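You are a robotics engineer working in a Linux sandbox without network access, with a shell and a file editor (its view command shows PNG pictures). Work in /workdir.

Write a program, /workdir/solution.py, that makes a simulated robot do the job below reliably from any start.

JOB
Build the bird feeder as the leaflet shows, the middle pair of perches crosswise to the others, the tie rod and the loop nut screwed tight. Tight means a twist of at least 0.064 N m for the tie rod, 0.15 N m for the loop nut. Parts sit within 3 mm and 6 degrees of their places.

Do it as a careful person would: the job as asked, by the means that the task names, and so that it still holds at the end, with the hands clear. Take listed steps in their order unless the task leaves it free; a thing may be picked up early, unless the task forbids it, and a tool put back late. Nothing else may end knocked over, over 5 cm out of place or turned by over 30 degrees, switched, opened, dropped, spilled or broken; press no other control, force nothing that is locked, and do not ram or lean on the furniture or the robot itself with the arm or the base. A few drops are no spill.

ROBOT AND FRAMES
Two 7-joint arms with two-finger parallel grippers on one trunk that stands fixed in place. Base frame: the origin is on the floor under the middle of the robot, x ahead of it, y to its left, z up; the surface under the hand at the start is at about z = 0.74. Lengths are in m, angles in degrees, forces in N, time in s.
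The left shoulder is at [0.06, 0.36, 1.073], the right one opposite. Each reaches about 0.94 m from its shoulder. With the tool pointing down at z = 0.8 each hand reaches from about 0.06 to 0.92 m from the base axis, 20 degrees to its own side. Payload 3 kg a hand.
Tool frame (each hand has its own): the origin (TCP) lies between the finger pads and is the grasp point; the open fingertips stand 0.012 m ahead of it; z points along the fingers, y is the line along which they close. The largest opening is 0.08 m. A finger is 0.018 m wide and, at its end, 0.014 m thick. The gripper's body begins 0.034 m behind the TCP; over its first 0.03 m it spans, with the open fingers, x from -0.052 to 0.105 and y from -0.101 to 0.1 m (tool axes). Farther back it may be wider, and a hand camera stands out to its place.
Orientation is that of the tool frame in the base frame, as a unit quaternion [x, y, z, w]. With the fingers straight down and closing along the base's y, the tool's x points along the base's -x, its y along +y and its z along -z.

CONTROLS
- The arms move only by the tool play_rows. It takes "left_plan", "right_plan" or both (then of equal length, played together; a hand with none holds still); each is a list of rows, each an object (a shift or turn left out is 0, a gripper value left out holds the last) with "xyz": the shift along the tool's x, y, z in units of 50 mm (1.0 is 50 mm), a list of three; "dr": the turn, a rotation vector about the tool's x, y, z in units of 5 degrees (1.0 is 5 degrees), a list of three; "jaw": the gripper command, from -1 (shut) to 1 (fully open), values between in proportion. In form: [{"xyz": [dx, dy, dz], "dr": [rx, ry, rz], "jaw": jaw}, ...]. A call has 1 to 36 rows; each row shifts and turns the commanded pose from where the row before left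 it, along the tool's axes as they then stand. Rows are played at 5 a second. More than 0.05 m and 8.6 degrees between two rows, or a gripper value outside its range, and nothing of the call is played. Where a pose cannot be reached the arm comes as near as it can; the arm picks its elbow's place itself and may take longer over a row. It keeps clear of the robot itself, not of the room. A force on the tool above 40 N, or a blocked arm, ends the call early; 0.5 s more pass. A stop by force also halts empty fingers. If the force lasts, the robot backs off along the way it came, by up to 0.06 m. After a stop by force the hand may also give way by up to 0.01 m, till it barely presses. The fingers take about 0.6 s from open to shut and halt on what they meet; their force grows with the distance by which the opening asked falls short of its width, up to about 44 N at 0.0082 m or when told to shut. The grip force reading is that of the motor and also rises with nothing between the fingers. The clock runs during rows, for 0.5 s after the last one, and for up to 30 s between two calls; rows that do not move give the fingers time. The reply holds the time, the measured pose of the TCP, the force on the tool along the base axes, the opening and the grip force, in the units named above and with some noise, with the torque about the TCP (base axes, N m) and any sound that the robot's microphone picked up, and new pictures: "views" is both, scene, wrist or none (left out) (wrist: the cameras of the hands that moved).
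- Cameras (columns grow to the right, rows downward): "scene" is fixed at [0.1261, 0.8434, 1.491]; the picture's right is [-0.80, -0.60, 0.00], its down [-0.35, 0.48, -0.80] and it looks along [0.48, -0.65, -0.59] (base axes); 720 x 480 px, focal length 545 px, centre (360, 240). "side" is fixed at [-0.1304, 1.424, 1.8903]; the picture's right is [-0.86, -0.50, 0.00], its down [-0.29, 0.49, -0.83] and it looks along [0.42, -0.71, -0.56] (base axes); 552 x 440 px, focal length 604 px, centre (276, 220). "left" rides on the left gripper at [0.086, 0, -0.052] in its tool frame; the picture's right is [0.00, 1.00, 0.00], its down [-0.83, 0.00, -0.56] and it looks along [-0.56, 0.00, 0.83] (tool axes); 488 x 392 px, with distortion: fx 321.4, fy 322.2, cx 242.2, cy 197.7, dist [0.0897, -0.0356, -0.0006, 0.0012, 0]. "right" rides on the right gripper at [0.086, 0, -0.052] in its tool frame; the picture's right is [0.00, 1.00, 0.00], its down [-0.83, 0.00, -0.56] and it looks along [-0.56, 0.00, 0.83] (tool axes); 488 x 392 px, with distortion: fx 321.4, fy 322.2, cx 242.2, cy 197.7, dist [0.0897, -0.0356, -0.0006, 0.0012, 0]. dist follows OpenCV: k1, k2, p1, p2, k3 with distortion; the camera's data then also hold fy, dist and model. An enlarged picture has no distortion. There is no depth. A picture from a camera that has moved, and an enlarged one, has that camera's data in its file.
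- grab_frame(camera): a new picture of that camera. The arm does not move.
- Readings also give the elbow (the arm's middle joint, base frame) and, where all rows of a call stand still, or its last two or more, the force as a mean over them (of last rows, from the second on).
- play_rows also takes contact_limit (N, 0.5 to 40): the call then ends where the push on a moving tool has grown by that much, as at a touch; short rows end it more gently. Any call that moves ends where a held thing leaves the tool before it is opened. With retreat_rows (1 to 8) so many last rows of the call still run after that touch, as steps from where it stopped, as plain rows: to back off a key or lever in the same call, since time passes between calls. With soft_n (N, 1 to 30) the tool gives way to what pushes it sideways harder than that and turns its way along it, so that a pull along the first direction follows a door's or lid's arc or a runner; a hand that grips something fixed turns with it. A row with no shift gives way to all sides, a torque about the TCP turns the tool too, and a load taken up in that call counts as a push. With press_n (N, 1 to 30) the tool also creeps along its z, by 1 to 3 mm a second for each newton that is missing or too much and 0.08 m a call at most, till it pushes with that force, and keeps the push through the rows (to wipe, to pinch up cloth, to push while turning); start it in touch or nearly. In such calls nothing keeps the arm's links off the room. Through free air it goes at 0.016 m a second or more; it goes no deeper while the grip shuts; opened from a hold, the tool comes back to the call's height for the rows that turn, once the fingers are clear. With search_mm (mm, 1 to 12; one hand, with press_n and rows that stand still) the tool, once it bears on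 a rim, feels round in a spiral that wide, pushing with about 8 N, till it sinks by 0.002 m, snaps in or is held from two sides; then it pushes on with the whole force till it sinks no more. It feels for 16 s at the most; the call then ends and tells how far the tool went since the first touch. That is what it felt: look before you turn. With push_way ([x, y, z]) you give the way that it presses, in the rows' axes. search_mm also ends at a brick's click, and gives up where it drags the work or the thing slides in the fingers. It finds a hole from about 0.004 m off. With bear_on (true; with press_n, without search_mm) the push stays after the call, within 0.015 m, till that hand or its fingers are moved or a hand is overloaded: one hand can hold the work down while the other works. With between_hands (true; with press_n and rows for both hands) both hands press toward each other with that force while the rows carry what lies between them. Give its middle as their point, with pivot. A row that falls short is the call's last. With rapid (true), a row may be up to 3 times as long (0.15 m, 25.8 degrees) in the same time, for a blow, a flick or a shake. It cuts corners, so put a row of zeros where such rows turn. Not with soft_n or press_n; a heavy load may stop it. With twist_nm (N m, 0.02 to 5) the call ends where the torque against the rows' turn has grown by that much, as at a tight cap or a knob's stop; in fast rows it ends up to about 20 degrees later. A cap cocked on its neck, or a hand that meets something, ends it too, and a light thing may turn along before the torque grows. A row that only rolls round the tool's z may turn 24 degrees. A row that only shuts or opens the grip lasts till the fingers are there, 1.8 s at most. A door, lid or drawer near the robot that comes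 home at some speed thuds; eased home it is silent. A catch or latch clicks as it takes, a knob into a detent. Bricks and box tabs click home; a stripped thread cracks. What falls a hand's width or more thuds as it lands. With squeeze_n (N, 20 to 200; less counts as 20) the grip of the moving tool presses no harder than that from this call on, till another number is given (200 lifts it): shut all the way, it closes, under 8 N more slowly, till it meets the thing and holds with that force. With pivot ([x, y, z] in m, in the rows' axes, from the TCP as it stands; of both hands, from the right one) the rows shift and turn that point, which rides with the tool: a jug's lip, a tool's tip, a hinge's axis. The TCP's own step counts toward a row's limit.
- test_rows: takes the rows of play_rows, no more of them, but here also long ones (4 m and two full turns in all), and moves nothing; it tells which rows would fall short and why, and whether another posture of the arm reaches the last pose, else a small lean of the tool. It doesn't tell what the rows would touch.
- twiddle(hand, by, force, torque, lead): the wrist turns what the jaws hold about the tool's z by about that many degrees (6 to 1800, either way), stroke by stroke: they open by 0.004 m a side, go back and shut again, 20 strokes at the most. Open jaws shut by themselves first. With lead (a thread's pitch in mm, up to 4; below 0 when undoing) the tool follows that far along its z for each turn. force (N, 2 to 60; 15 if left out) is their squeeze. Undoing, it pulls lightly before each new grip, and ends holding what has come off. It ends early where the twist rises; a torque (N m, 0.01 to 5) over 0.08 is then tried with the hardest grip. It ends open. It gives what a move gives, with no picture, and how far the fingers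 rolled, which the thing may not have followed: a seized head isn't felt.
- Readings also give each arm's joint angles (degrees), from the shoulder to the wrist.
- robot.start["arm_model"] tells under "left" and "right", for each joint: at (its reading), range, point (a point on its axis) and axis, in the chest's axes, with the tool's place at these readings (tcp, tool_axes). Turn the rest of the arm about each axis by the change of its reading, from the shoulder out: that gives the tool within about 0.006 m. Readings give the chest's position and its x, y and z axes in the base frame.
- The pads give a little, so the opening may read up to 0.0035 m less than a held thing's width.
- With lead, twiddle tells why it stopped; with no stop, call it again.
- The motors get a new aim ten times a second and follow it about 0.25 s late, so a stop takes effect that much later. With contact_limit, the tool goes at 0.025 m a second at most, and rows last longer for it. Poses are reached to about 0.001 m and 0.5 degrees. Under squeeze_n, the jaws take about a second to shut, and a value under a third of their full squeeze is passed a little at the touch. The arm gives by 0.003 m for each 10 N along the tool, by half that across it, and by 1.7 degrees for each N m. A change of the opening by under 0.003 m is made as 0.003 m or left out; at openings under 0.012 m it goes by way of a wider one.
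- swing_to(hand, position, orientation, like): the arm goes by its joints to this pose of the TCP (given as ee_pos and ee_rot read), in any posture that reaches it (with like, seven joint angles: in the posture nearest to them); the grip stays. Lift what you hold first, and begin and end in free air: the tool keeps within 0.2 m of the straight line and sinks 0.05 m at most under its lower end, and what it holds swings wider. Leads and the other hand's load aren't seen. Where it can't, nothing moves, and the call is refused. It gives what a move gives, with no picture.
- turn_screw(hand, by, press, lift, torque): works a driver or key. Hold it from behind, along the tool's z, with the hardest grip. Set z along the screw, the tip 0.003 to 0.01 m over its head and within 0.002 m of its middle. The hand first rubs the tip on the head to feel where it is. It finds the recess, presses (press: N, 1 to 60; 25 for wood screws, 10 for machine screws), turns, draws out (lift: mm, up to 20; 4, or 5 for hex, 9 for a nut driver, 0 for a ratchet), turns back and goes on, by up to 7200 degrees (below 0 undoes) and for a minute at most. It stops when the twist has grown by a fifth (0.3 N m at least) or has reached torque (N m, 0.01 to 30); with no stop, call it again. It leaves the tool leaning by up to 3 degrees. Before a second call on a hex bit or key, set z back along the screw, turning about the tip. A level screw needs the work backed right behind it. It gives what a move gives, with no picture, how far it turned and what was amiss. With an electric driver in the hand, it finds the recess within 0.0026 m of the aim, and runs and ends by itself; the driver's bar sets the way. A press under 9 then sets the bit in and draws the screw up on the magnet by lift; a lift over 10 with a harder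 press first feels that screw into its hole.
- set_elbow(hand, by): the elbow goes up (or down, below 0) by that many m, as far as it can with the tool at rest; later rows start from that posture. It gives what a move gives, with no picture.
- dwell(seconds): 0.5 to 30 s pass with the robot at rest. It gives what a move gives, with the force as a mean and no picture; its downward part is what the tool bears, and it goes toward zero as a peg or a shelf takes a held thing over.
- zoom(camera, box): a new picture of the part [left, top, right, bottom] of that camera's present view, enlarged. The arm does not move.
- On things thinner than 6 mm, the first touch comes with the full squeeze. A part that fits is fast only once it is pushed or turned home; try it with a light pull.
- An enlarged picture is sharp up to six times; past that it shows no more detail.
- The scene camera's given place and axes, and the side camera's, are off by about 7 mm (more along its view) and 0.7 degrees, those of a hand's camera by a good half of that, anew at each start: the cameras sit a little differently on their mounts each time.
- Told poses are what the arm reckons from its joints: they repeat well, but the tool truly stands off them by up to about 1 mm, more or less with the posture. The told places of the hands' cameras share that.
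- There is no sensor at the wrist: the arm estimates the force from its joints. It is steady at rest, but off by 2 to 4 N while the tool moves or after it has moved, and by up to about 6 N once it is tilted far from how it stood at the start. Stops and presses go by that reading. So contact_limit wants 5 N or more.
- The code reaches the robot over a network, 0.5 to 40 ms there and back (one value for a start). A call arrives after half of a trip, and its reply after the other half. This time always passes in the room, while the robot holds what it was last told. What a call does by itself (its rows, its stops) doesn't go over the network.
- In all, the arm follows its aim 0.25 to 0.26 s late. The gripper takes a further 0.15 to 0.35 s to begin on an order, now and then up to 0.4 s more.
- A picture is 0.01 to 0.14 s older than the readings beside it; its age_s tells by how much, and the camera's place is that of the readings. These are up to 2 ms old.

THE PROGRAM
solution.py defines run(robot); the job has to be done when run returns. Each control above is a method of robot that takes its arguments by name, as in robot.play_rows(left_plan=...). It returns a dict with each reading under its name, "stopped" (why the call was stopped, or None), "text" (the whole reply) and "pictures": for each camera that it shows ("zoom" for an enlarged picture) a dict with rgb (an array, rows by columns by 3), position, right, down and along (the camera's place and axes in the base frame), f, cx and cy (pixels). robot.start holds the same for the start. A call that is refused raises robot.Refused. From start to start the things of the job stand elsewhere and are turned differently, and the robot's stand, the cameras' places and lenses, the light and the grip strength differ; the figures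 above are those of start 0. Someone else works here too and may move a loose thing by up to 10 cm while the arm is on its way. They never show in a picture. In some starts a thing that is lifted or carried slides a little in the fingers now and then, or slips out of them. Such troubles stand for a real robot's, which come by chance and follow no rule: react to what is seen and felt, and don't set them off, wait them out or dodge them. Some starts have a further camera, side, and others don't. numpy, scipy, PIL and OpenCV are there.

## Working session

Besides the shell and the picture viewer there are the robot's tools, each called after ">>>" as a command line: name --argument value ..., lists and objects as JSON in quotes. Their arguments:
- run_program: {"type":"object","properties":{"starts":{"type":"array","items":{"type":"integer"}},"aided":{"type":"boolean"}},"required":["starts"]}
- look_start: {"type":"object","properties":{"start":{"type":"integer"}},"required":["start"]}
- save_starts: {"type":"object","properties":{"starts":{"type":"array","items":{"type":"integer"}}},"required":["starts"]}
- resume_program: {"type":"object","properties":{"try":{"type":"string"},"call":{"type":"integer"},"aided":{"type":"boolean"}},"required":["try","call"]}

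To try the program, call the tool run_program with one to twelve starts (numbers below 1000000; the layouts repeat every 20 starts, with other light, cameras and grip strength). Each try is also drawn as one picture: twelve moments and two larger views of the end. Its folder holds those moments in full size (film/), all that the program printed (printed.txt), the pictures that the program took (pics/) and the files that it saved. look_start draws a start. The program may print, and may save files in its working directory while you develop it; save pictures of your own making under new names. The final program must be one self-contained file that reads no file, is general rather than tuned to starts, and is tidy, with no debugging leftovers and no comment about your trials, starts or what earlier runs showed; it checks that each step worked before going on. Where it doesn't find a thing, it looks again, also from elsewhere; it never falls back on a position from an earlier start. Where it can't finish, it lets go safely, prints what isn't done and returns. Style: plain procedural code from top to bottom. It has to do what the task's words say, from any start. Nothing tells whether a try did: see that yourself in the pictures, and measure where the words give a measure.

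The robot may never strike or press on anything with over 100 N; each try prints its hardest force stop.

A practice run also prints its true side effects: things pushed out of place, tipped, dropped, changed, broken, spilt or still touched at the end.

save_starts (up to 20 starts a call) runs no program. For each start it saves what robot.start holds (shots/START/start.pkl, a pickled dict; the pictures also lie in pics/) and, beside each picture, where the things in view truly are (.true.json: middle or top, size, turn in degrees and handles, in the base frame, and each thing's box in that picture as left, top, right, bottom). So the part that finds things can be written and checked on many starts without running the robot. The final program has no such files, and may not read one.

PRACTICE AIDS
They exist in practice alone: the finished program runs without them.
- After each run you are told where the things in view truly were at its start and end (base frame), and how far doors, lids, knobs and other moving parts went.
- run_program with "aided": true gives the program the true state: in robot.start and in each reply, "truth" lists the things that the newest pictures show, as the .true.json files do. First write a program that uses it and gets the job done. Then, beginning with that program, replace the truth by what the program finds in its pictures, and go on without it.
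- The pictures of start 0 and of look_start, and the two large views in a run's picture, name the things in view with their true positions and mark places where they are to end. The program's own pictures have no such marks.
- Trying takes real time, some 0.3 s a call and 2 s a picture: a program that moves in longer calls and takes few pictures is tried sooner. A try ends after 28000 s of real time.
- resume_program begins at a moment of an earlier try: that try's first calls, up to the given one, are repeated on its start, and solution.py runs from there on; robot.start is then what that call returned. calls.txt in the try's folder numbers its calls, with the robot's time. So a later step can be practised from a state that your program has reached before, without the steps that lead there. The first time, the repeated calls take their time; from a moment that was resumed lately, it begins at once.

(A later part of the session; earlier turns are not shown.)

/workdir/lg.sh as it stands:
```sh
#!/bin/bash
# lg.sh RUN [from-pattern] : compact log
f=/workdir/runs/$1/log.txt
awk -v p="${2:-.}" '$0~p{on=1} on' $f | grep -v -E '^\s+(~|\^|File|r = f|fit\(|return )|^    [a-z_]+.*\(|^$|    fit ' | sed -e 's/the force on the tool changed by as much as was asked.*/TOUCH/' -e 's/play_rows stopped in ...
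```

```bash
cd /workdir && cat src/30_parts.py src/40_hand.py src/42_arms.py
```

```text
# ---------------------------------------------------------------- the parts (sizes in mm, z up as they are built in)

TABLE = 0.74
ROD_TOP = 0.300     # heights over the table in the finished feeder
ROD_FOOT = 0.012


def socket(outer, inner, bottom, top, chamfer):
    return [(inner, bottom), (outer, bottom), (outer, top), (inner + chamfer, top), (inner, top - chamfer),
            (inner, bottom)]


LEANING = turn("y", 28)
WIRE = [(12.5 + 2.8 * np.cos(a), 2.8 * np.sin(a)) for a in np.linspace(0, 2 * np.pi, 13)]
SHAPES = {kind: make_shape(lofts) for kind, lofts in {
    "dish": [loft(48, [(0, 0), (71, 0), (80.1, 16.3), (77, 16.3), (68, 5.2), (30, 5.2)]),
             loft(4, [(29, 5.2), (29, 15), (25.2, 15), (25.2, 19.3), (24.5, 20), (5, 20), (4, 19), (4, 10), (0, 10)])],
    "rod": [loft(24, [(0, 0), (4, 0), (4, 8), (5.96, 8), (5.96, 271.9), (3.94, 271.9), (3.94, 287.5), (0, 287.5)])],
    "cone": [loft(32, [(6.7, 0), (20.2, 0), (20.2, 2), (10.05, 18), (10.05, 28), (6.7, 28), (6.7, 0)])],
    "block": [loft(4, [(26.5, 0), (29, 0), (29, 38), (26.5, 38), (25.4, 37.1), (25.4, 33), (22, 33), (22, 5),
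                       (25.4, 5), (25.4, 0.9), (26.5, 0)])]
             + [loft(4, socket(9, 4.4, 0, 12, 1), shift(side * 38 * MM)) for side in (1, -1)],
    "perch": [loft(4, [(0, -11), (4, -11), (4, 0)]), rounded_box(6.95, 9.95, 0.9),
              loft(20, [(3.96, 7), (3.96, 46), (4.3, 46.2), (4.75, 46.7), (4.93, 47.3), (4.93, 50.3), (4.8, 50.95),
                        (4.43, 51.5), (3.88, 51.87), (3.23, 52), (0, 52)], shift(z=4.95 * MM) @ turn("y", 90))],
    "tube": [loft(4, [(22, 0), (24.2, 0), (25, 0.8), (25, 49.2), (24.2, 50), (22, 50), (22, 0)])],
    "roof": [loft(4, [(0, 5), (55, 5), (55, 7), (11.5, 26.6), (0, 26.6)]), loft(4, socket(29, 25.6, 0, 5, 0.01)),
             loft(24, [(11.9, 26.6), (11.9, 40), (6.6, 40), (6.6, 26.6)])],
    "nut": [loft(24, [(0, 12), (4, 12), (4, 1), (5.1, 0), (10.4, 0), (10.9, 0.5), (10.9, 16), (8.6, 18.3), (0, 18.3)]),
            loft(24, WIRE, shift(z=30.5 * MM) @ turn("x", 90))],
    "rack": [box((-22, 248), (-20, 40), (0, 22)), loft(4, [(15, 22), (15, 60), (7, 60), (7, 30)])]
            + [loft(4, [(6, 22.1), (5, 22.1), (5, 12)], shift((48 + 36 * k) * MM)) for k in range(6)],
    "leaflet": [apply(LEANING, box((0, 2), (-210, 210), (5, 302)))],
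}.items()}
NUMBERS = {"dish": 1, "rod": 1, "cone": 1, "block": 3, "perch": 6, "tube": 3, "roof": 1, "nut": 1}
COLOURS = {"dish": "green", "block": "green", "cone": "gold", "perch": "gold", "nut": "gold", "roof": "orange",
           "tube": "pale", "rod": "pale"}


THREADS = {"rod": 8 * MM, "nut": 6 * MM}     # how far each is screwed
PITCH = 1.25 * MM


def quarters(count):
    return [turn("z", 360 * k / count) for k in range(count)]


# The turns that leave a part as it was.
SYMMETRIES = {"dish": quarters(4), "rod": quarters(12), "cone": quarters(24), "block": quarters(2),
              "perch": quarters(1), "roof": quarters(4), "nut": quarters(2),
              "tube": quarters(4) + [shift(z=0.05) @ turn("x", 180) @ q for q in quarters(4)]}


def rests(kind, *turns):
    return [shift(z=TABLE - apply(way, SHAPES[kind]["corners"])[:, 2].min()) @ way for way in turns]


# The ways in which a part can lie on the table; the first is the right way up.
RESTS = {"dish": rests("dish", np.eye(4)),
         "rod": rests("rod", turn("y", 90)),
         "cone": rests("cone", np.eye(4), turn("y", 180), turn("y", 112)),
         "block": rests("block", np.eye(4), turn("x", 180), turn("x", 90)),
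         "perch": rests("perch", turn("y", 13), turn("x", 180), turn("y", 2) @ turn("x", 90),
                        turn("y", 2) @ turn("x", -90)),
         "tube": rests("tube", np.eye(4), turn("x", 90)),
         "roof": rests("roof", np.eye(4), turn("x", 143)),
         "nut": rests("nut", np.eye(4), turn("x", 105))}
# A perch's bar may also lie on an edge, of the rack or the dish.
ASKEW = {"perch": [shift(z=TABLE + 22 * MM) @ turn("y", 2), *rests("perch", turn("y", -15))]}


def grip(place, width, spare=14):
    """The tool's pose in a part's frame, the part's width between the pads, and the opening that clears it."""
    return {"pose": place, "width": width * MM, "opening": min(width + spare, 79) * MM}


def pinch(point, frame, width, backs, tilts=range(-180, 180, 15)):
    """Grips from all round one line of closing (the frame's y), with the pads drawn back from it by backs."""
    return [grip(shift(*np.multiply(point, MM)) @ frame @ tool(yaw, tilt) @ shift(z=-back * MM), width)
            for yaw in (0, 180) for tilt in tilts for back in backs]


# Grips with which a part can be built in: the tie rod then passes beside the hand.
FITTING = {
    "rod": [grip(shift(z=260 * MM) @ tool(0), 12, 24)],
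    "cone": [grip(shift(7 * MM, 0, 33.5 * MM) @ tool(0, -65), 20, 16)],
    "block": [grip(turn("z", yaw) @ shift(-26 * MM, 0, 28 * MM) @ tool(0, 37), 58) for yaw in (0, 90)],
    "perch": [grip(shift(6.5 * MM, 0, 15 * MM) @ tool(180, 21), 13, 9)],
    "tube": [grip(shift(-22 * MM, 0, 37 * MM) @ tool(0, 40), 50)],
    "roof": [grip(shift(z=39.5 * MM) @ tool(yaw), 24, 14) for yaw in (0, 45)],
    "nut": [grip(shift(z=32 * MM) @ tool(0), 5.6, 34)],
}
# Grips that only serve to move a part or to hand it over.
CARRYING = {
    "dish": [grip(shift(z=18 * MM) @ tool(0), 50, 24)],
    "rod": [g for z in (144, 110) for g in pinch((0, 0, z), np.eye(4), 12, (4, 8), (-90, -60, 60, 90))],
    "cone": pinch((0, 0, 23), np.eye(4), 20, (3, 8)) + pinch((0, 0, 2), np.eye(4), 40, (2, 7)),
    "block": [g for x in (-15, 0, 15) for g in pinch((x, 0, 19), np.eye(4), 58, (10,), range(0, 360, 30))]
             + pinch((0, 0, 25), turn("z", 90), 58, (4,), range(-60, 61, 30)),
    "perch": pinch((0, 0, 5), np.eye(4), 13, (8,)) + pinch((34, 0, 5), np.eye(4), 7.6, (8.5,))
             + pinch((34, 0, 5), turn("x", 90), 7.6, (8.5,))
             + pinch((22.5, 0, 5), turn("z", 90), 59, (8,), range(0, 360, 30))
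             + pinch((21.5, 0, 5), turn("y", -13) @ turn("z", 90), 59, (6,), range(-45, 46, 15)),
    "tube": [g for x in (0, 14) for g in pinch((x, 0, 25), np.eye(4), 50, (20,), range(-90, 91, 15))],
    "roof": pinch((0, 0, 33), np.eye(4), 24, (2, 7)) + pinch((0, 0, 2.5), np.eye(4), 58, (10,)),
    "nut": [g for yaw in (0, 90) for g in pinch((0, 0, 8), turn("z", yaw), 22, (3, 6))],
}


# ---------------------------------------------------------------- the hand's own shape (tool frame)

CAMERA = shift(0.086, 0, -0.052) @ turn("y", -34) @ turn("z", 90)


def block_of(x, y, z, frame=np.eye(4)):
    """A box as the pose of its middle and its half sizes."""
    limits = np.array([x, y, z]) * MM
    return frame @ shift(*limits.mean(1)), np.ptp(limits, axis=1) / 2


def hand_boxes(opening):
    """The boxes that hold the hand; the first six are the fingers."""
    half = opening / 2 / MM
    fingers = [block_of((-width, width), (side * half, side * (half + thickness)), z) for side in (1, -1)
               for width, thickness, z in ((7.5, 14, (-8, 9.5)), (8, 20, (-17, -8)), (10, 26, (-34, -17)))]
    return fingers + [block_of((-21, 21), (-101, 101), (-100, -34)),
                      block_of((-52, -20), (-20, 20), (-80, -45)),
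                      block_of((20, 80), (-8, 8), (-100, -62)),
                      block_of((-44, 44), (-44, 44), (-150, -100)),
                      block_of((0, 85), (-85, 85), (-152, -112)),
                      block_of((-13, 13), (-12.5, 12.5), (-27, -4), CAMERA)]


def box_triangles(boxes):
    return np.concatenate([apply(place, UNIT_BOX * half) for place, half in boxes])


def box_points(boxes):
    """Points on the faces of some boxes."""
    points = []
    for place, half in boxes:
        grid = np.stack(np.meshgrid(*(np.linspace(-1, 1, 2 + int(size / 0.004)) for size in half)), -1).reshape(-1, 3)
        points.append(apply(place, grid[np.abs(grid).max(1) == 1] * half))
    return np.concatenate(points)


def part_box(kind, place):
    corners = SHAPES[kind]["corners"]
    return place @ shift(*SHAPES[kind]["middle"]), np.ptp(corners, axis=0) / 2


UNIT_BOX = make_shape([box((-1, 1), (-1, 1), (-1, 1))])["triangles"] / MM


# ---------------------------------------------------------------- the arms' kinematics and their room to move

FAR = 0.025         # clearances are counted up to this
RANDOM = np.random.default_rng(0)
BALL = unit(RANDOM.normal(size=(70, 3)))


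def set_up_arms(start):
    chest = pose(start["chest position"], Rotation.from_matrix(np.array(start["chest axes"]).T).as_matrix())
    for hand in HANDS:
        model = start["arm_model"][hand]
        limits = np.radians(model["range"]) + np.radians([5, -5])
        limits[5, 0] = max(limits[5, 0], 0.0)
        STATE["arm", hand] = {
            "at": np.radians(model["at"]), "limits": limits, "points": apply(chest, model["point"]),
            "axes": unit(np.array(model["axis"]) @ chest[:3, :3].T),
            "tool": chest @ pose(model["tcp"], Rotation.from_matrix(np.array(model["tool_axes"]).T).as_matrix())}


def chain(hand, postures):
    """For each posture the tool's pose, and each joint's axis and a point on it."""
    arm = STATE["arm", hand]
    frames = np.tile(np.eye(4), (len(postures), 1, 1))
    axes, points = np.zeros((2, len(postures), 7, 3))
    for k, (axis, point) in enumerate(zip(arm["axes"], arm["points"])):
        axes[:, k], points[:, k] = frames[:, :3, :3] @ axis, frames[:, :3, :3] @ point + frames[:, :3, 3]
        angle, cross = (postures[:, k] - arm["at"][k])[:, None, None], np.cross(np.eye(3), axis)
        step = np.tile(np.eye(4), (len(postures), 1, 1))
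        step[:, :3, :3] += np.sin(angle) * cross + (1 - np.cos(angle)) * (cross @ cross)
        step[:, :3, 3] = point - step[:, :3, :3] @ point
        frames = frames @ step
    return frames @ arm["tool"], axes, points


def strain(hand, postures):
    """How near each joint is to the ends of its range, from -1 to 1."""
    limits = STATE["arm", hand]["limits"]
    return (postures - limits.mean(1)) / (np.ptp(limits, axis=1) / 2)


def awkwardness(hand, postures):
    relative = strain(hand, postures)
    return np.sum(relative ** 6, -1) + 0.6 * relative[..., 2] ** 2 + 0.6 * relative[..., 0] ** 2


def solve(hand, targets, seeds, easing=0):
    """Postures near the seeds that reach the targets, eased away from the joints' ends, and which of them do."""
    postures, limits = np.array(seeds), STATE["arm", hand]["limits"]
    for count in range(easing + 14):
        tools, axes, points = chain(hand, postures)
        error = np.hstack([targets[:, :3, 3] - tools[:, :3, 3],
                           0.3 * rotation_vector(targets[:, :3, :3] @ tools[:, :3, :3].transpose(0, 2, 1))])
        reached = np.abs(error).max(1) < 2e-4
        if count >= easing and reached.all():
            break
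        motion = np.concatenate([np.cross(axes, tools[:, None, :3, 3] - points), 0.3 * axes], 2)
        relative = strain(hand, postures)
        pull = -(0.5 * relative ** 5 + [0.1, 0, 0.1, 0, 0.03, 0, 0] * relative) * (count < easing)
        free = motion * np.where(np.abs(relative) > 0.999, 0.1, 1.0)[..., None]
        wanted = error - np.einsum("nji,nj->ni", motion, pull)
        step = pull + (free @ np.linalg.solve(motion.transpose(0, 2, 1) @ free + 1e-4 * np.eye(6), wanted[..., None]))[..., 0]
        step *= np.minimum(1, 0.5 / np.maximum(np.abs(step).max(1, keepdims=True), 1e-9))
        postures = np.clip(postures + step, *limits.T)
    return postures, reached


def arm_balls(hand, postures):
    """The middles and radii of balls that hold the arm's links."""
    tools, axes, points = chain(hand, postures)
    wrist, across, flange = points[:, 4], axes[:, 5], -tools[:, :3, 2]
    forearm = axes[:, 4] * np.sign(np.sum(axes[:, 4] * (points[:, 3] - wrist), 1, keepdims=True))
    middles = [(points[:, 1] + points[:, 2]) / 2, points[:, 2], points[:, 3], points[:, 6] + 0.06 * flange,
               points[:, 6] + 0.12 * flange, wrist + 0.06 * across, wrist - 0.06 * across,
               wrist + 0.11 * forearm + 0.05 * across, wrist + 0.11 * forearm - 0.05 * across,
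               *(wrist + length * forearm for length in (0, 0.2, 0.28, 0.36))]
    return np.stack(middles, 1), np.array([0.08, 0.08, 0.08, 0.05, 0.05] + [0.06] * 5 + [0.07] * 3)


def cloud_of(things):
    return np.concatenate([np.zeros((1, 3))] + [apply(t["pose"], SHAPES[t["kind"]]["cloud"]) for t in things])


def arm_cloud(hand, posture, opening):
    middles, radii = arm_balls(hand, posture[None])
    return np.concatenate([(middles[0, :, None] + radii[:, None, None] * BALL).reshape(-1, 3),
                           apply(chain(hand, posture[None])[0][0], box_points(hand_boxes(opening)))])


def surroundings(*without, extra=None):
    """A search tree of the points on all the things but these and the held ones."""
    things = [t for t in STATE["things"] if not t.get("hand") and not any(t is other for other in without)]
    return cKDTree(cloud_of(things) if extra is None else np.concatenate([cloud_of(things), extra]))


def hand_room(tools, boxes, tree, floor=None):
    """For each pose of the tool, how far its boxes stay from the table, the wall and the tree's points."""
    room = np.full(len(tools), FAR)
    for place, half in boxes:
        frames = tools @ place
        extent = np.abs(frames[:, :3, :3]) @ half
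        room = np.minimum.reduce([room, frames[:, 2, 3] - extent[:, 2] - (floor or STATE["floor"]),
                                  STATE["wall"] - frames[:, 0, 3] - extent[:, 0]])
    for place, half in boxes:
        frames, reach = tools @ place, np.linalg.norm(half) + FAR
        near = (room > 0) & np.isfinite(tree.query(frames[:, :3, 3], distance_upper_bound=reach)[0])
        for k in np.flatnonzero(near):
            points = tree.data[tree.query_ball_point(frames[k, :3, 3], reach + 1e-6, return_sorted=False)]
            outside = np.maximum(np.abs((points - frames[k, :3, 3]) @ frames[k, :3, :3]) - half, 0)
            room[k] = min(room[k], np.sqrt(np.einsum("ij,ij->i", outside, outside).min()))
    return room


def arm_room(hand, postures, tree):
    """For each posture, how far the arm's links stay from the table, the wall, the trunk and the tree's points."""
    middles, radii = arm_balls(hand, postures)
    trunk = np.linalg.norm(np.maximum(np.abs(middles[..., :2]) - (0.11, 0.17), 0), axis=-1)
    nearest = tree.query(middles, distance_upper_bound=radii.max() + FAR)[0]
    room = np.minimum.reduce([nearest, trunk, middles[..., 2] - min(STATE["floor"], 0.95), STATE["wall"] - middles[..., 0]]) - radii
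    return np.minimum(room.min(1), FAR)


def reach_paths(hand, paths, tree):
    """For each path of tool poses the arm's best first posture for going along it, and a cost (inf: no way)."""
    paths = np.array(paths)
    arm = STATE["arm", hand]
    seeds = np.radians([(0, 0, 0, 110, 0, 80, -45), (0, 0, 0, 110, 0, 80, 70), (0, 0, 0, 110, 0, 80, -160),
                        (0, 10, 50, 110, -70, 80, -45), (0, 10, -50, 110, 70, 80, -45),
                        (0, 10, 40, 110, 90, 70, -120), (0, 10, -40, 110, -90, 70, 30)])
    targets = np.repeat(paths, len(seeds), axis=0)
    postures = np.tile(seeds, (len(paths), 1))
    wrist = targets[:, -1, :3, 3] - 0.2 * targets[:, -1, :3, 2] - arm["points"][0]
    postures[:, 0] = arm["axes"][0, 2] * np.arctan2(wrist[:, 1], wrist[:, 0]) - 0.7 * postures[:, 2]
    costs = np.where(np.linalg.norm(wrist, axis=1) < 0.82, 0.0, np.inf)
    for k in reversed(range(paths.shape[1])):
        live = np.flatnonzero(np.isfinite(costs))
        if len(live):
            postures[live], reached = solve(hand, targets[live, k], postures[live], 26 * (k == paths.shape[1] - 1))
            room = arm_room(hand, postures[live], tree)
            cost = awkwardness(hand, postures[live]) + (1 - room / FAR)
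            costs[live] = np.maximum(costs[live], np.where(reached & (room > 0.007), cost, np.inf))
    best = np.arange(len(paths)) * len(seeds) + costs.reshape(len(paths), -1).argmin(1)
    return postures[best], costs[best]


def workable(hand, paths, boxes, tree, margin=0.003, most=60):
    """The paths along which the hand keeps a margin and the arm can go, as (cost, number, first posture)."""
    paths = np.array(paths)
    room = np.full(len(paths), FAR)
    for k in reversed(range(paths.shape[1])):
        live = room >= margin
        room[live] = np.minimum(room[live], hand_room(paths[live, k], boxes, tree))
    numbers = np.flatnonzero(room >= margin)
    if len(numbers) > most:
        numbers = numbers[np.linspace(0, len(numbers) - 1, most).astype(int)]
    if not len(numbers):
        return []
    postures, costs = reach_paths(hand, paths[numbers], tree)
    costs += 0.004 / (room[numbers] + 0.001)
    return [(costs[k], numbers[k], postures[k]) for k in np.argsort(costs) if np.isfinite(costs[k])]


def swing_is_clear(hand, first, last, boxes, tree):
    """Whether the straight way by the joints keeps clear, or at least as clear as its ends are."""
    if any(name == hand and min(np.abs(np.r_[first - a, last - b]).max(), np.abs(np.r_[first - b, last - a]).max()) < 0.5
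           for name, a, b in STATE["refused"]):
        return False
    shares = np.linspace(0, 1, 6 + int(np.abs(last - first).max() / 0.035))
    postures = first + shares[:, None] * (last - first)
    tools = chain(hand, postures)[0]
    line = tools[0, :3, 3] + shares[:, None] * (tools[-1, :3, 3] - tools[0, :3, 3])
    if (np.linalg.norm(tools[:, :3, 3] - line, axis=1).max() > 0.17
            or tools[:, 2, 3].min() < tools[[0, -1], 2, 3].min() - 0.04):
        return False
    gone = np.cumsum(np.r_[0, np.linalg.norm(np.diff(tools[:, :3, 3], axis=0), axis=1)])
    for measure, wanted in ((lambda: arm_room(hand, postures, tree), 0.01), (lambda: hand_room(tools, boxes, tree), 0.02)):
        room = measure()
        least = np.minimum(room[0] + 0.15 * gone, room[-1] + 0.15 * (gone[-1] - gone)) - 0.001
        if np.any(room < np.minimum(least, wanted)):
            return False
    return True


def waypoints(hand, first, last, count):
    """Postures to go by: with the tool drawn up, back or in from the ends of a way, or so many picked at random."""
    ends = np.array([first, last, (first + last) / 2])
    tools = chain(hand, ends)[0]
    inward = unit((STATE["arm", hand]["points"][0] - tools[:, :3, 3]) * (1, 1, 0))
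    picks = [(k, rise * UP + pull * inward[k] - back * tools[k, :3, 2]) for k in range(3) for rise, pull, back in
             ((0.08, 0, 0), (0.2, 0, 0), (0.33, 0, 0), (0.1, 0.12, 0), (0.28, 0.12, 0), (0, 0, 0.08), (0, 0, 0.18))]
    if count:
        picks = [(k % 3, RANDOM.uniform((-0.2, -0.2, 0), (0.2, 0.2, 0.4)) * RANDOM.uniform(0.3, 1)) for k in range(count)]
    postures, reached = solve(hand, np.array([shift(*offset) @ tools[k] for k, offset in picks]),
                              [ends[k] for k, _ in picks], 5)
    nudged = ends[np.arange(count) % 2] + RANDOM.normal(0, 0.25, (count, 7))
    return np.vstack([postures[reached], np.clip(nudged, *STATE["arm", hand]["limits"].T)]
                     + [STATE["home", hand]] * (count == 10))


def find_route(hand, first, last, boxes, tree):
    """The postures of a clear route of few swings from one posture to another, or None."""
    if swing_is_clear(hand, first, last, boxes, tree):
        return [last]
    nodes, verdicts = [first, last], {(0, 1): False}
    for count in (0, 10, 20, 30, 40, 60, 60):
        postures = waypoints(hand, first, last, count)
        nodes += list(postures[(arm_room(hand, postures, tree) > 0.01)
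                               & (hand_room(chain(hand, postures)[0], boxes, tree) > 0.015)])
        lengths = np.abs(np.array(nodes)[:, None] - np.array(nodes)).max(2) ** 1.2 + 0.8
        for pair in verdicts:
            lengths[pair] = lengths[pair[::-1]] = lengths[pair] * verdicts[pair]
        for _ in range(40 + 3 * len(nodes)):
            before = dijkstra(lengths, indices=1, return_predecessors=True)[1]
            if before[0] < 0:
                break
            route = [0]
            while route[-1] != 1:
                route.append(before[route[-1]])
            for pair in map(tuple, np.sort(np.column_stack([route[:-1], route[1:]]))):
                if pair not in verdicts:
                    verdicts[pair] = swing_is_clear(hand, nodes[pair[0]], nodes[pair[1]], boxes, tree)
                if not verdicts[pair]:
                    lengths[pair] = lengths[pair[::-1]] = 0
                    break
            else:
                return [nodes[k] for k in route[1:]]
    return None
```

```bash
cd /workdir && grep -l "slipped\|left the tool" runs/*/log.txt | while read f; do echo "== $f"; grep -B3 -E "slipped" $f | grep -v "    fit" | cut -c1-170 | tail -14; done 2>/dev/null | tail -120
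```

```text
== runs/018_start8/log.txt
    check_grip(hand)
    ~~~~~~~~~~^^^^^^
  File "solution.py", line 537, in check_grip
    raise Hitch(f"the {thing['kind']} has slipped out of the fingers")
<run_path>.Hitch: the rod has slipped out of the fingers
== runs/022_start3/log.txt
[740s c443 v98]   sharpen left tube err [ 0.4  0.4 -0. ] lean 0.3/0 yaw -68.3/-68.0
[747s c447 v98]   grasp left tube 0.0499
[747s c448 v98]   ! play_rows stopped in row 7 (left hand): the held thing left the tool; the commanded pose is now the  
[749s c448 v98] PRINT Fitting the tube: the tube has slipped out of the fingers.
== runs/024_start26/log.txt
[625s c355 v76]   hold err [ 0.4 -0.7  0.7] lean 0.3/0 yaw 113.6/-67.0
[625s c356 v76]   ! swing_to stopped (left hand): the held thing left the tool; the commanded pose is now the measured  
[627s c356 v76] PRINT Fitting the block: the block has slipped out of the fingers.
--
[887s c498 v116]   sharpen left perch err [-0.7 -0.8 -0.1] lean 13.8/13 yaw 45.3/45.0
[894s c502 v116]   grasp left perch 0.0131
[894s c503 v116]   ! play_rows stopped in row 5 (left hand): the held thing left the tool; the commanded pose is now the  
[896s c503 v116] PRINT Fitting the perch: the perch has slipped out of the fingers.
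== runs/025_start11/log.txt
[1063s c621 v137] PRINT Fitting the block: the block doesn't sit in the fingers as it should.
[1063s c621 v137] checkpoint h8 cpu 208 real 1376
[1071s c622 v137] PRINT Looking from elsewhere: the block has slipped out of the fingers
--
[2161s c1266 v265]   hold err [ 0.1 -0.4 -1.8] lean 89.6/90 yaw 45.5/45.0
[2164s c1268 v265]   ! play_rows stopped in row 5 (left hand): the held thing left the tool; the commanded pose is now the  
[2165s c1268 v265] PRINT Fitting the perch: the perch has slipped out of the fingers.
== runs/025_start22/log.txt
[103s c43 v18]   sharpen right rod err [-0.3 -1.6 -0.2] lean 0.1/0 yaw 50.2/-100.0
[110s c47 v18]   grasp right rod 0.0121
[110s c48 v18]   ! play_rows stopped in row 9 (right hand): the held thing left the tool; the commanded pose is now the 
[112s c48 v18] PRINT Fitting the rod: the rod has slipped out of the fingers.
```

```bash
cd /workdir && ./lg.sh 025_start11 "STEP 4" 150 | grep -v -E "hold err|support err|sharpen|checkpoint" | head -150
```

```text
[439s c245 v53] STEP 4 perch
[456s c252 v54]   looked perch [('perch', 0.35, 'err [-169.7 -363.9  -14.8] lean 90.0/2 yaw 0.5/180.0')]
[462s c254 v55]   looked perch [('perch', 0.73, 'err [ 0.7  0.9 -0.8] lean 1.9/2 yaw 179.2/180.0'), ('perch', 0.91, 'err [ 1.1  0.7 -0.6] lean 2.1/2 y
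[482s c263 v56]   grasp left perch 0.0132
[484s c265 v57] PRINT Fitting the perch: the left arm finds no clear way.
[503s c271 v59]   located err [0.5 1.1 0. ] lean 0.0/0 yaw 54.1/53.0
[509s c274 v60] PRINT Fitting the perch: the left arm finds no clear way.
[528s c278 v62]   located err [0.7 0.9 0. ] lean 0.0/0 yaw 54.0/53.0
[548s c291 v63] PRINT Fitting the perch: the left arm finds no clear way.
[566s c299 v65]   located err [0.2 0.9 0. ] lean 0.0/0 yaw 54.0/53.0
[578s c304 v66] PRINT Fitting the perch: the left arm finds no clear way.
[595s c309 v68]   located err [0.6 0.9 0. ] lean 0.0/0 yaw 54.0/53.0
[613s c320 v69] PRINT Fitting the perch: the left arm finds no clear way.
[629s c326 v71]   located err [0.6 0.8 0. ] lean 0.0/0 yaw 54.0/53.0
[652s c340 v72]   watcher right [ 0.2461 -0.0796  0.8702] perch way 144
[663s c353 v76]   descend True [0.1 0.  0.2] [-0.7, 1.2, 1.1]
[669s c358 v78]   seated True err [-0.3 -0.2  0.4] lean 5.2/5 yaw 142.9/143.0
[669s c358 v78] STEP 5 tube
[681s c364 v79]   looked tube [('tube', 0.69, 'err [0.1 0.2 0.5] lean 0.1/0 yaw 38.9/129.0')]
[694s c370 v80]   grasp left tube 0.0499
[701s c377 v83]   rod top [0.3936 0.1197 1.0413] axis [0.3931 0.1205]
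[721s c387 v84]   descend True [ 0.8 -0.1  0.4] [-0.6, 0.0, 5.7]
[726s c391 v85]   seated True err [ 0.4 -0.5  0.3] lean 0.3/0 yaw 142.5/142.0
[726s c391 v85] STEP 6 block
[729s c394 v86]   looked block [('block', 0.55, 'err [ 0.6 -0.3 -0.1] lean 0.1/0 yaw 113.5/114.0')]
[741s c400 v87]   grasp left block 0.0581
[747s c407 v90]   rod top [0.3938 0.1207 1.041 ] axis [0.393 0.12 ]
[763s c417 v91]   descend True [-0.3 -0.  -0.1] [-1.3, 0.7, 1.1]
[768s c421 v92]   seated True err [-0.3 -0.7  0.2] lean 0.2/0 yaw -127.9/52.0
[768s c421 v92] STEP 7 perch
[775s c424 v93]   looked perch [('perch', 0.86, 'err [ 1.   0.5 -1.3] lean 2.2/2 yaw -179.9/180.0'), ('perch', 0.94, 'err [ 0.8  1.  -0.9] lean 2.1/2 
[793s c434 v94]   grasp right perch 0.0132
[803s c444 v95] PRINT Watching from elsewhere: the left arm finds no clear way
[808s c446 v95]   watcher left [ 0.5931 -0.0021  0.9682] perch way -128
[818s c459 v99]   ! row 3 (right hand): TOUCH
[819s c460 v99]   ! row 3 (right hand): TOUCH
[820s c460 v99]   descend False [-0.4  0.3  8.6] [0.9, -1.3, 0.1]
[820s c460 v99] PRINT Fitting the perch: the perch doesn't go into its seat.
[839s c468 v101]   located err [-0.2  1.7  0. ] lean 0.0/0 yaw 53.1/53.0
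[862s c484 v102] PRINT Watching from elsewhere: the left arm finds no clear way
[862s c489 v102] PRINT Watching from elsewhere: the left arm finds no clear way
[868s c491 v102]   watcher left [0.5265 0.068  0.9171] perch way -127
[883s c507 v108]   descend True [ 0.1  0.6 -0.1] [-0.8, -1.0, 2.0]
[888s c512 v110]   seated True err [-0.3 -1.5  0.9] lean 5.0/5 yaw -126.7/-127.0
[888s c512 v110] STEP 8 perch
[900s c517 v111]   looked perch [('perch', 0.9, 'err [ 1.   0.7 -0.7] lean 2.0/2 yaw 179.6/180.0')]
[919s c526 v112]   grasp left perch 0.0132
[934s c532 v113]   watcher right [0.6117 0.0097 0.9694] perch way 53
[944s c545 v117]   descend True [-0.4  0.4  0.5] [-0.3, 1.5, 0.2]
[948s c550 v119]   seated True err [ 1.1 -0.1  0.3] lean 5.5/5 yaw 52.7/53.0
[948s c550 v119] STEP 9 tube
[958s c554 v120]   looked tube [('tube', 0.75, 'err [0.6 0.3 1.1] lean 0.1/0 yaw 80.7/171.0')]
[970s c561 v121]   grasp left tube 0.0499
[976s c568 v124]   rod top [0.3958 0.1239 1.0398] axis [0.3941 0.1231]
[990s c579 v126]   ! row 3 (left hand): TOUCH
[992s c580 v126]   ! row 2 (left hand): TOUCH
[993s c580 v126]   descend False [ 0.1 -0.1  4.2] [-0.9, 1.1, 1.0]
[993s c580 v126] PRINT Fitting the tube: the tube doesn't go into its seat.
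[1017s c586 v128]   located err [0.2 0.4 0. ] lean 0.0/0 yaw 53.4/53.0
[1025s c593 v131]   rod top [0.3944 0.1221 1.0411] axis [0.3942 0.1224]
[1041s c605 v133]   descend True [0.  0.1 0.8] [0.1, 0.8, 0.7]
[1046s c609 v134]   seated True err [0.6 0.3 0.7] lean 0.2/0 yaw -127.1/143.0
[1046s c609 v134] STEP 10 block
[1049s c612 v135]   looked block [('block', 0.53, 'err [0.6 0.1 0.1] lean 0.0/0 yaw -4.8/-5.0')]
[1060s c619 v136]   grasp left block 0.0581
[1060s c620 v136]   ! row 10 (left hand): the held thing left the tool; the commanded pose is now the 
[1063s c621 v137] PRINT Fitting the block: the block doesn't sit in the fingers as it should.
[1071s c622 v137] PRINT Looking from elsewhere: the block has slipped out of the fingers
[1086s c627 v139]   located err [-0.1 -0.5  0. ] lean 0.0/0 yaw 52.9/53.0
[1086s c627 v139]   at place None
[1130s c649 v149]   looked block []
[1138s c652 v150]   looked block [('block', 0.62, 'err [ 0.2  0.6 -2.2] lean 179.9/178 yaw 99.0/94.0')]
[1151s c658 v151]   grasp left block 0.0581
[1170s c670 v154]   grasp right block 0.0581
[1176s c673 v154]   handed over from left
[1183s c679 v157]   rod top [0.395  0.1217 1.0414] axis [0.3939 0.1215]
[1196s c689 v158]   descend True [0.3 0.5 0.4] [1.5, -0.7, -1.4]
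[1200s c693 v159]   seated True err [-0.6  0.6  0.5] lean 0.2/0 yaw -37.2/-37.0
[1200s c693 v159] STEP 11 perch
[1204s c696 v160]   looked perch [('perch', 0.61, 'err [ 0.6  0.6 -0.3] lean 2.0/2 yaw 178.7/179.0')]
[1226s c704 v161]   grasp left perch 0.0065
[1240s c712 v162]   put down left
[1242s c715 v163]   looked perch [('perch', 0.77, 'err [ 0.  -0.8 -0.6] lean 13.0/13 yaw -45.1/-45.0')]
[1263s c722 v164]   grasp right perch 0.0132
[1272s c727 v165]   watcher left [0.5706 0.2935 1.0465] perch way -37
[1283s c740 v169]   descend True [ 0.  -1.   0.1] [0.3, -0.2, 0.0]
[1288s c745 v171]   seated True err [0.4 1.6 0.6] lean 5.1/5 yaw -37.1/-38.0
[1288s c745 v171] STEP 12 perch
[1294s c748 v172]   looked perch [('perch', 0.56, 'err [ 0.9 -0.7 -0.1] lean 90.0/90 yaw -101.1/-102.0')]
[1307s c755 v173]   grasp left perch 0.0581
[1322s c763 v174]   put down left
[1324s c766 v175]   looked perch [('perch', 0.7, 'err [ 0.6 -0.5 -0.3] lean 90.0/90 yaw 45.4/45.0')]
[1338s c773 v176]   grasp left perch 0.0065
[1350s c781 v177]   put down left
[1354s c784 v178]   looked perch [('perch', 0.64, 'err [ 1.  -0.1 -0.2] lean 90.0/90 yaw 44.2/45.0')]
[1365s c791 v179]   grasp left perch 0.0067
[1377s c799 v180]   put down left
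[1381s c802 v181]   looked perch [('perch', 0.64, 'err [ 1.2 -0.7 -0.2] lean 90.0/90 yaw 44.5/45.0')]
[1393s c810 v182]   grasp left perch 0.0065
[1405s c818 v183]   put down left
[1409s c821 v184]   looked perch [('perch', 0.59, 'err [ 0.5 -1.1 -0.4] lean 89.9/90 yaw 44.9/45.0')]
[1422s c830 v185]   grasp left perch 0.0067
[1435s c838 v186]   put down left
[1438s c841 v187]   looked perch [('perch', 0.64, 'err [ 0.6 -0.3 -0. ] lean 89.9/90 yaw 44.6/45.0')]
[1450s c847 v188]   grasp left perch 0.0065
[1462s c855 v189]   put down left
[1462s c855 v189] PRINT Fitting the perch: no perch can be had in a grip that fits.
[1488s c859 v191]   located err [-0.5  0.6  0. ] lean 0.0/0 yaw 54.2/53.0
[1492s c862 v192]   looked perch [('perch', 0.48, 'err [ 5.1 -5.5  4.7] lean 179.7/90 yaw -132.1/45.0')]
[1514s c872 v194]   grasp left perch 0.0065
[1526s c880 v195]   put down left
[1529s c883 v196]   looked perch [('perch', 0.6, 'err [ 0.2 -0.5 -0.2] lean 90.0/90 yaw 43.4/45.0')]
[1542s c891 v197]   grasp left perch 0.0065
[1554s c899 v198]   put down left
[1557s c902 v199]   looked perch [('perch', 0.63, 'err [ 0.5 -0.4 -0.1] lean 89.9/90 yaw 43.9/45.0')]
[1569s c908 v200]   grasp left perch 0.0065
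[1581s c916 v201]   put down left
[1584s c919 v202]   looked perch [('perch', 0.6, 'err [ 0.4 -0.5  0. ] lean 90.0/90 yaw 42.6/44.0')]
[1596s c926 v203]   grasp left perch 0.0065
[1608s c934 v204]   put down left
[1612s c937 v205]   looked perch [('perch', 0.59, 'err [ 0.4 -1.  -0.2] lean 89.9/90 yaw 44.2/45.0')]
[1623s c943 v206]   grasp left perch 0.0065
[1635s c951 v207]   put down left
[1638s c954 v208]   looked perch [('perch', 0.62, 'err [1.4 0.1 0. ] lean 90.0/90 yaw 43.4/45.0')]
[1638s c954 v208] PRINT Fitting the perch: no perch can be had in a grip that fits.
[1654s c958 v210]   located err [-0.4  0.7  0. ] lean 0.0/0 yaw 53.5/53.0
[1657s c960 v211]   looked perch [('perch', 0.5, 'err [1.2 0.1 0.3] lean 89.9/90 yaw 43.3/45.0')]
[1671s c969 v212]   grasp left perch 0.0065
[1682s c977 v213]   put down left
[1686s c980 v214]   looked perch [('perch', 0.7, 'err [ 0.7 -0.4  0.1] lean 90.1/90 yaw 45.7/46.0')]
[1699s c987 v215]   grasp left perch 0.0065
[1711s c995 v216]   put down left
[1715s c998 v217]   looked perch [('perch', 0.67, 'err [ 1.2  0.  -0.2] lean 90.0/90 yaw 44.7/45.0')]
[1728s c1007 v218]   grasp left perch 0.0065
[1740s c1015 v219]   put down left
[1743s c1018 v220]   looked perch [('perch', 0.58, 'err [ 0.1 -1.1 -0.3] lean 90.0/90 yaw 44.7/45.0')]
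[1756s c1025 v221]   grasp left perch 0.0067
[1768s c1033 v222]   put down left
[1771s c1036 v223]   looked perch [('perch', 0.59, 'err [ 0.8 -0.2 -0.2] lean 89.9/90 yaw 45.0/45.0')]
[1783s c1043 v224]   grasp left perch 0.0065
[1795s c1051 v225]   put down left
[1798s c1054 v226]   looked perch [('perch', 0.63, 'err [ 0.4 -0.6 -0.1] lean 89.9/90 yaw 43.5/45.0')]
[1811s c1063 v227]   grasp left perch 0.0065
[1825s c1071 v228]   put down left
[1825s c1071 v228] PRINT Fitting the perch: no perch can be had in a grip that fits.
[1840s c1075 v230]   located err [-0.2  0.6  0. ] lean 0.0/0 yaw 53.6/53.0
[1845s c1078 v231]   looked perch [('perch', 0.7, 'err [ 0.  -0.8 -0.1] lean 89.9/90 yaw 0.1/1.0')]
[1857s c1084 v232]   grasp left perch 0.0065
[1870s c1092 v233]   put down left
[1873s c1095 v234]   looked perch [('perch', 0.6, 'err [ 1.1 -0.6 -0.1] lean 90.0/90 yaw 44.4/45.0')]
```

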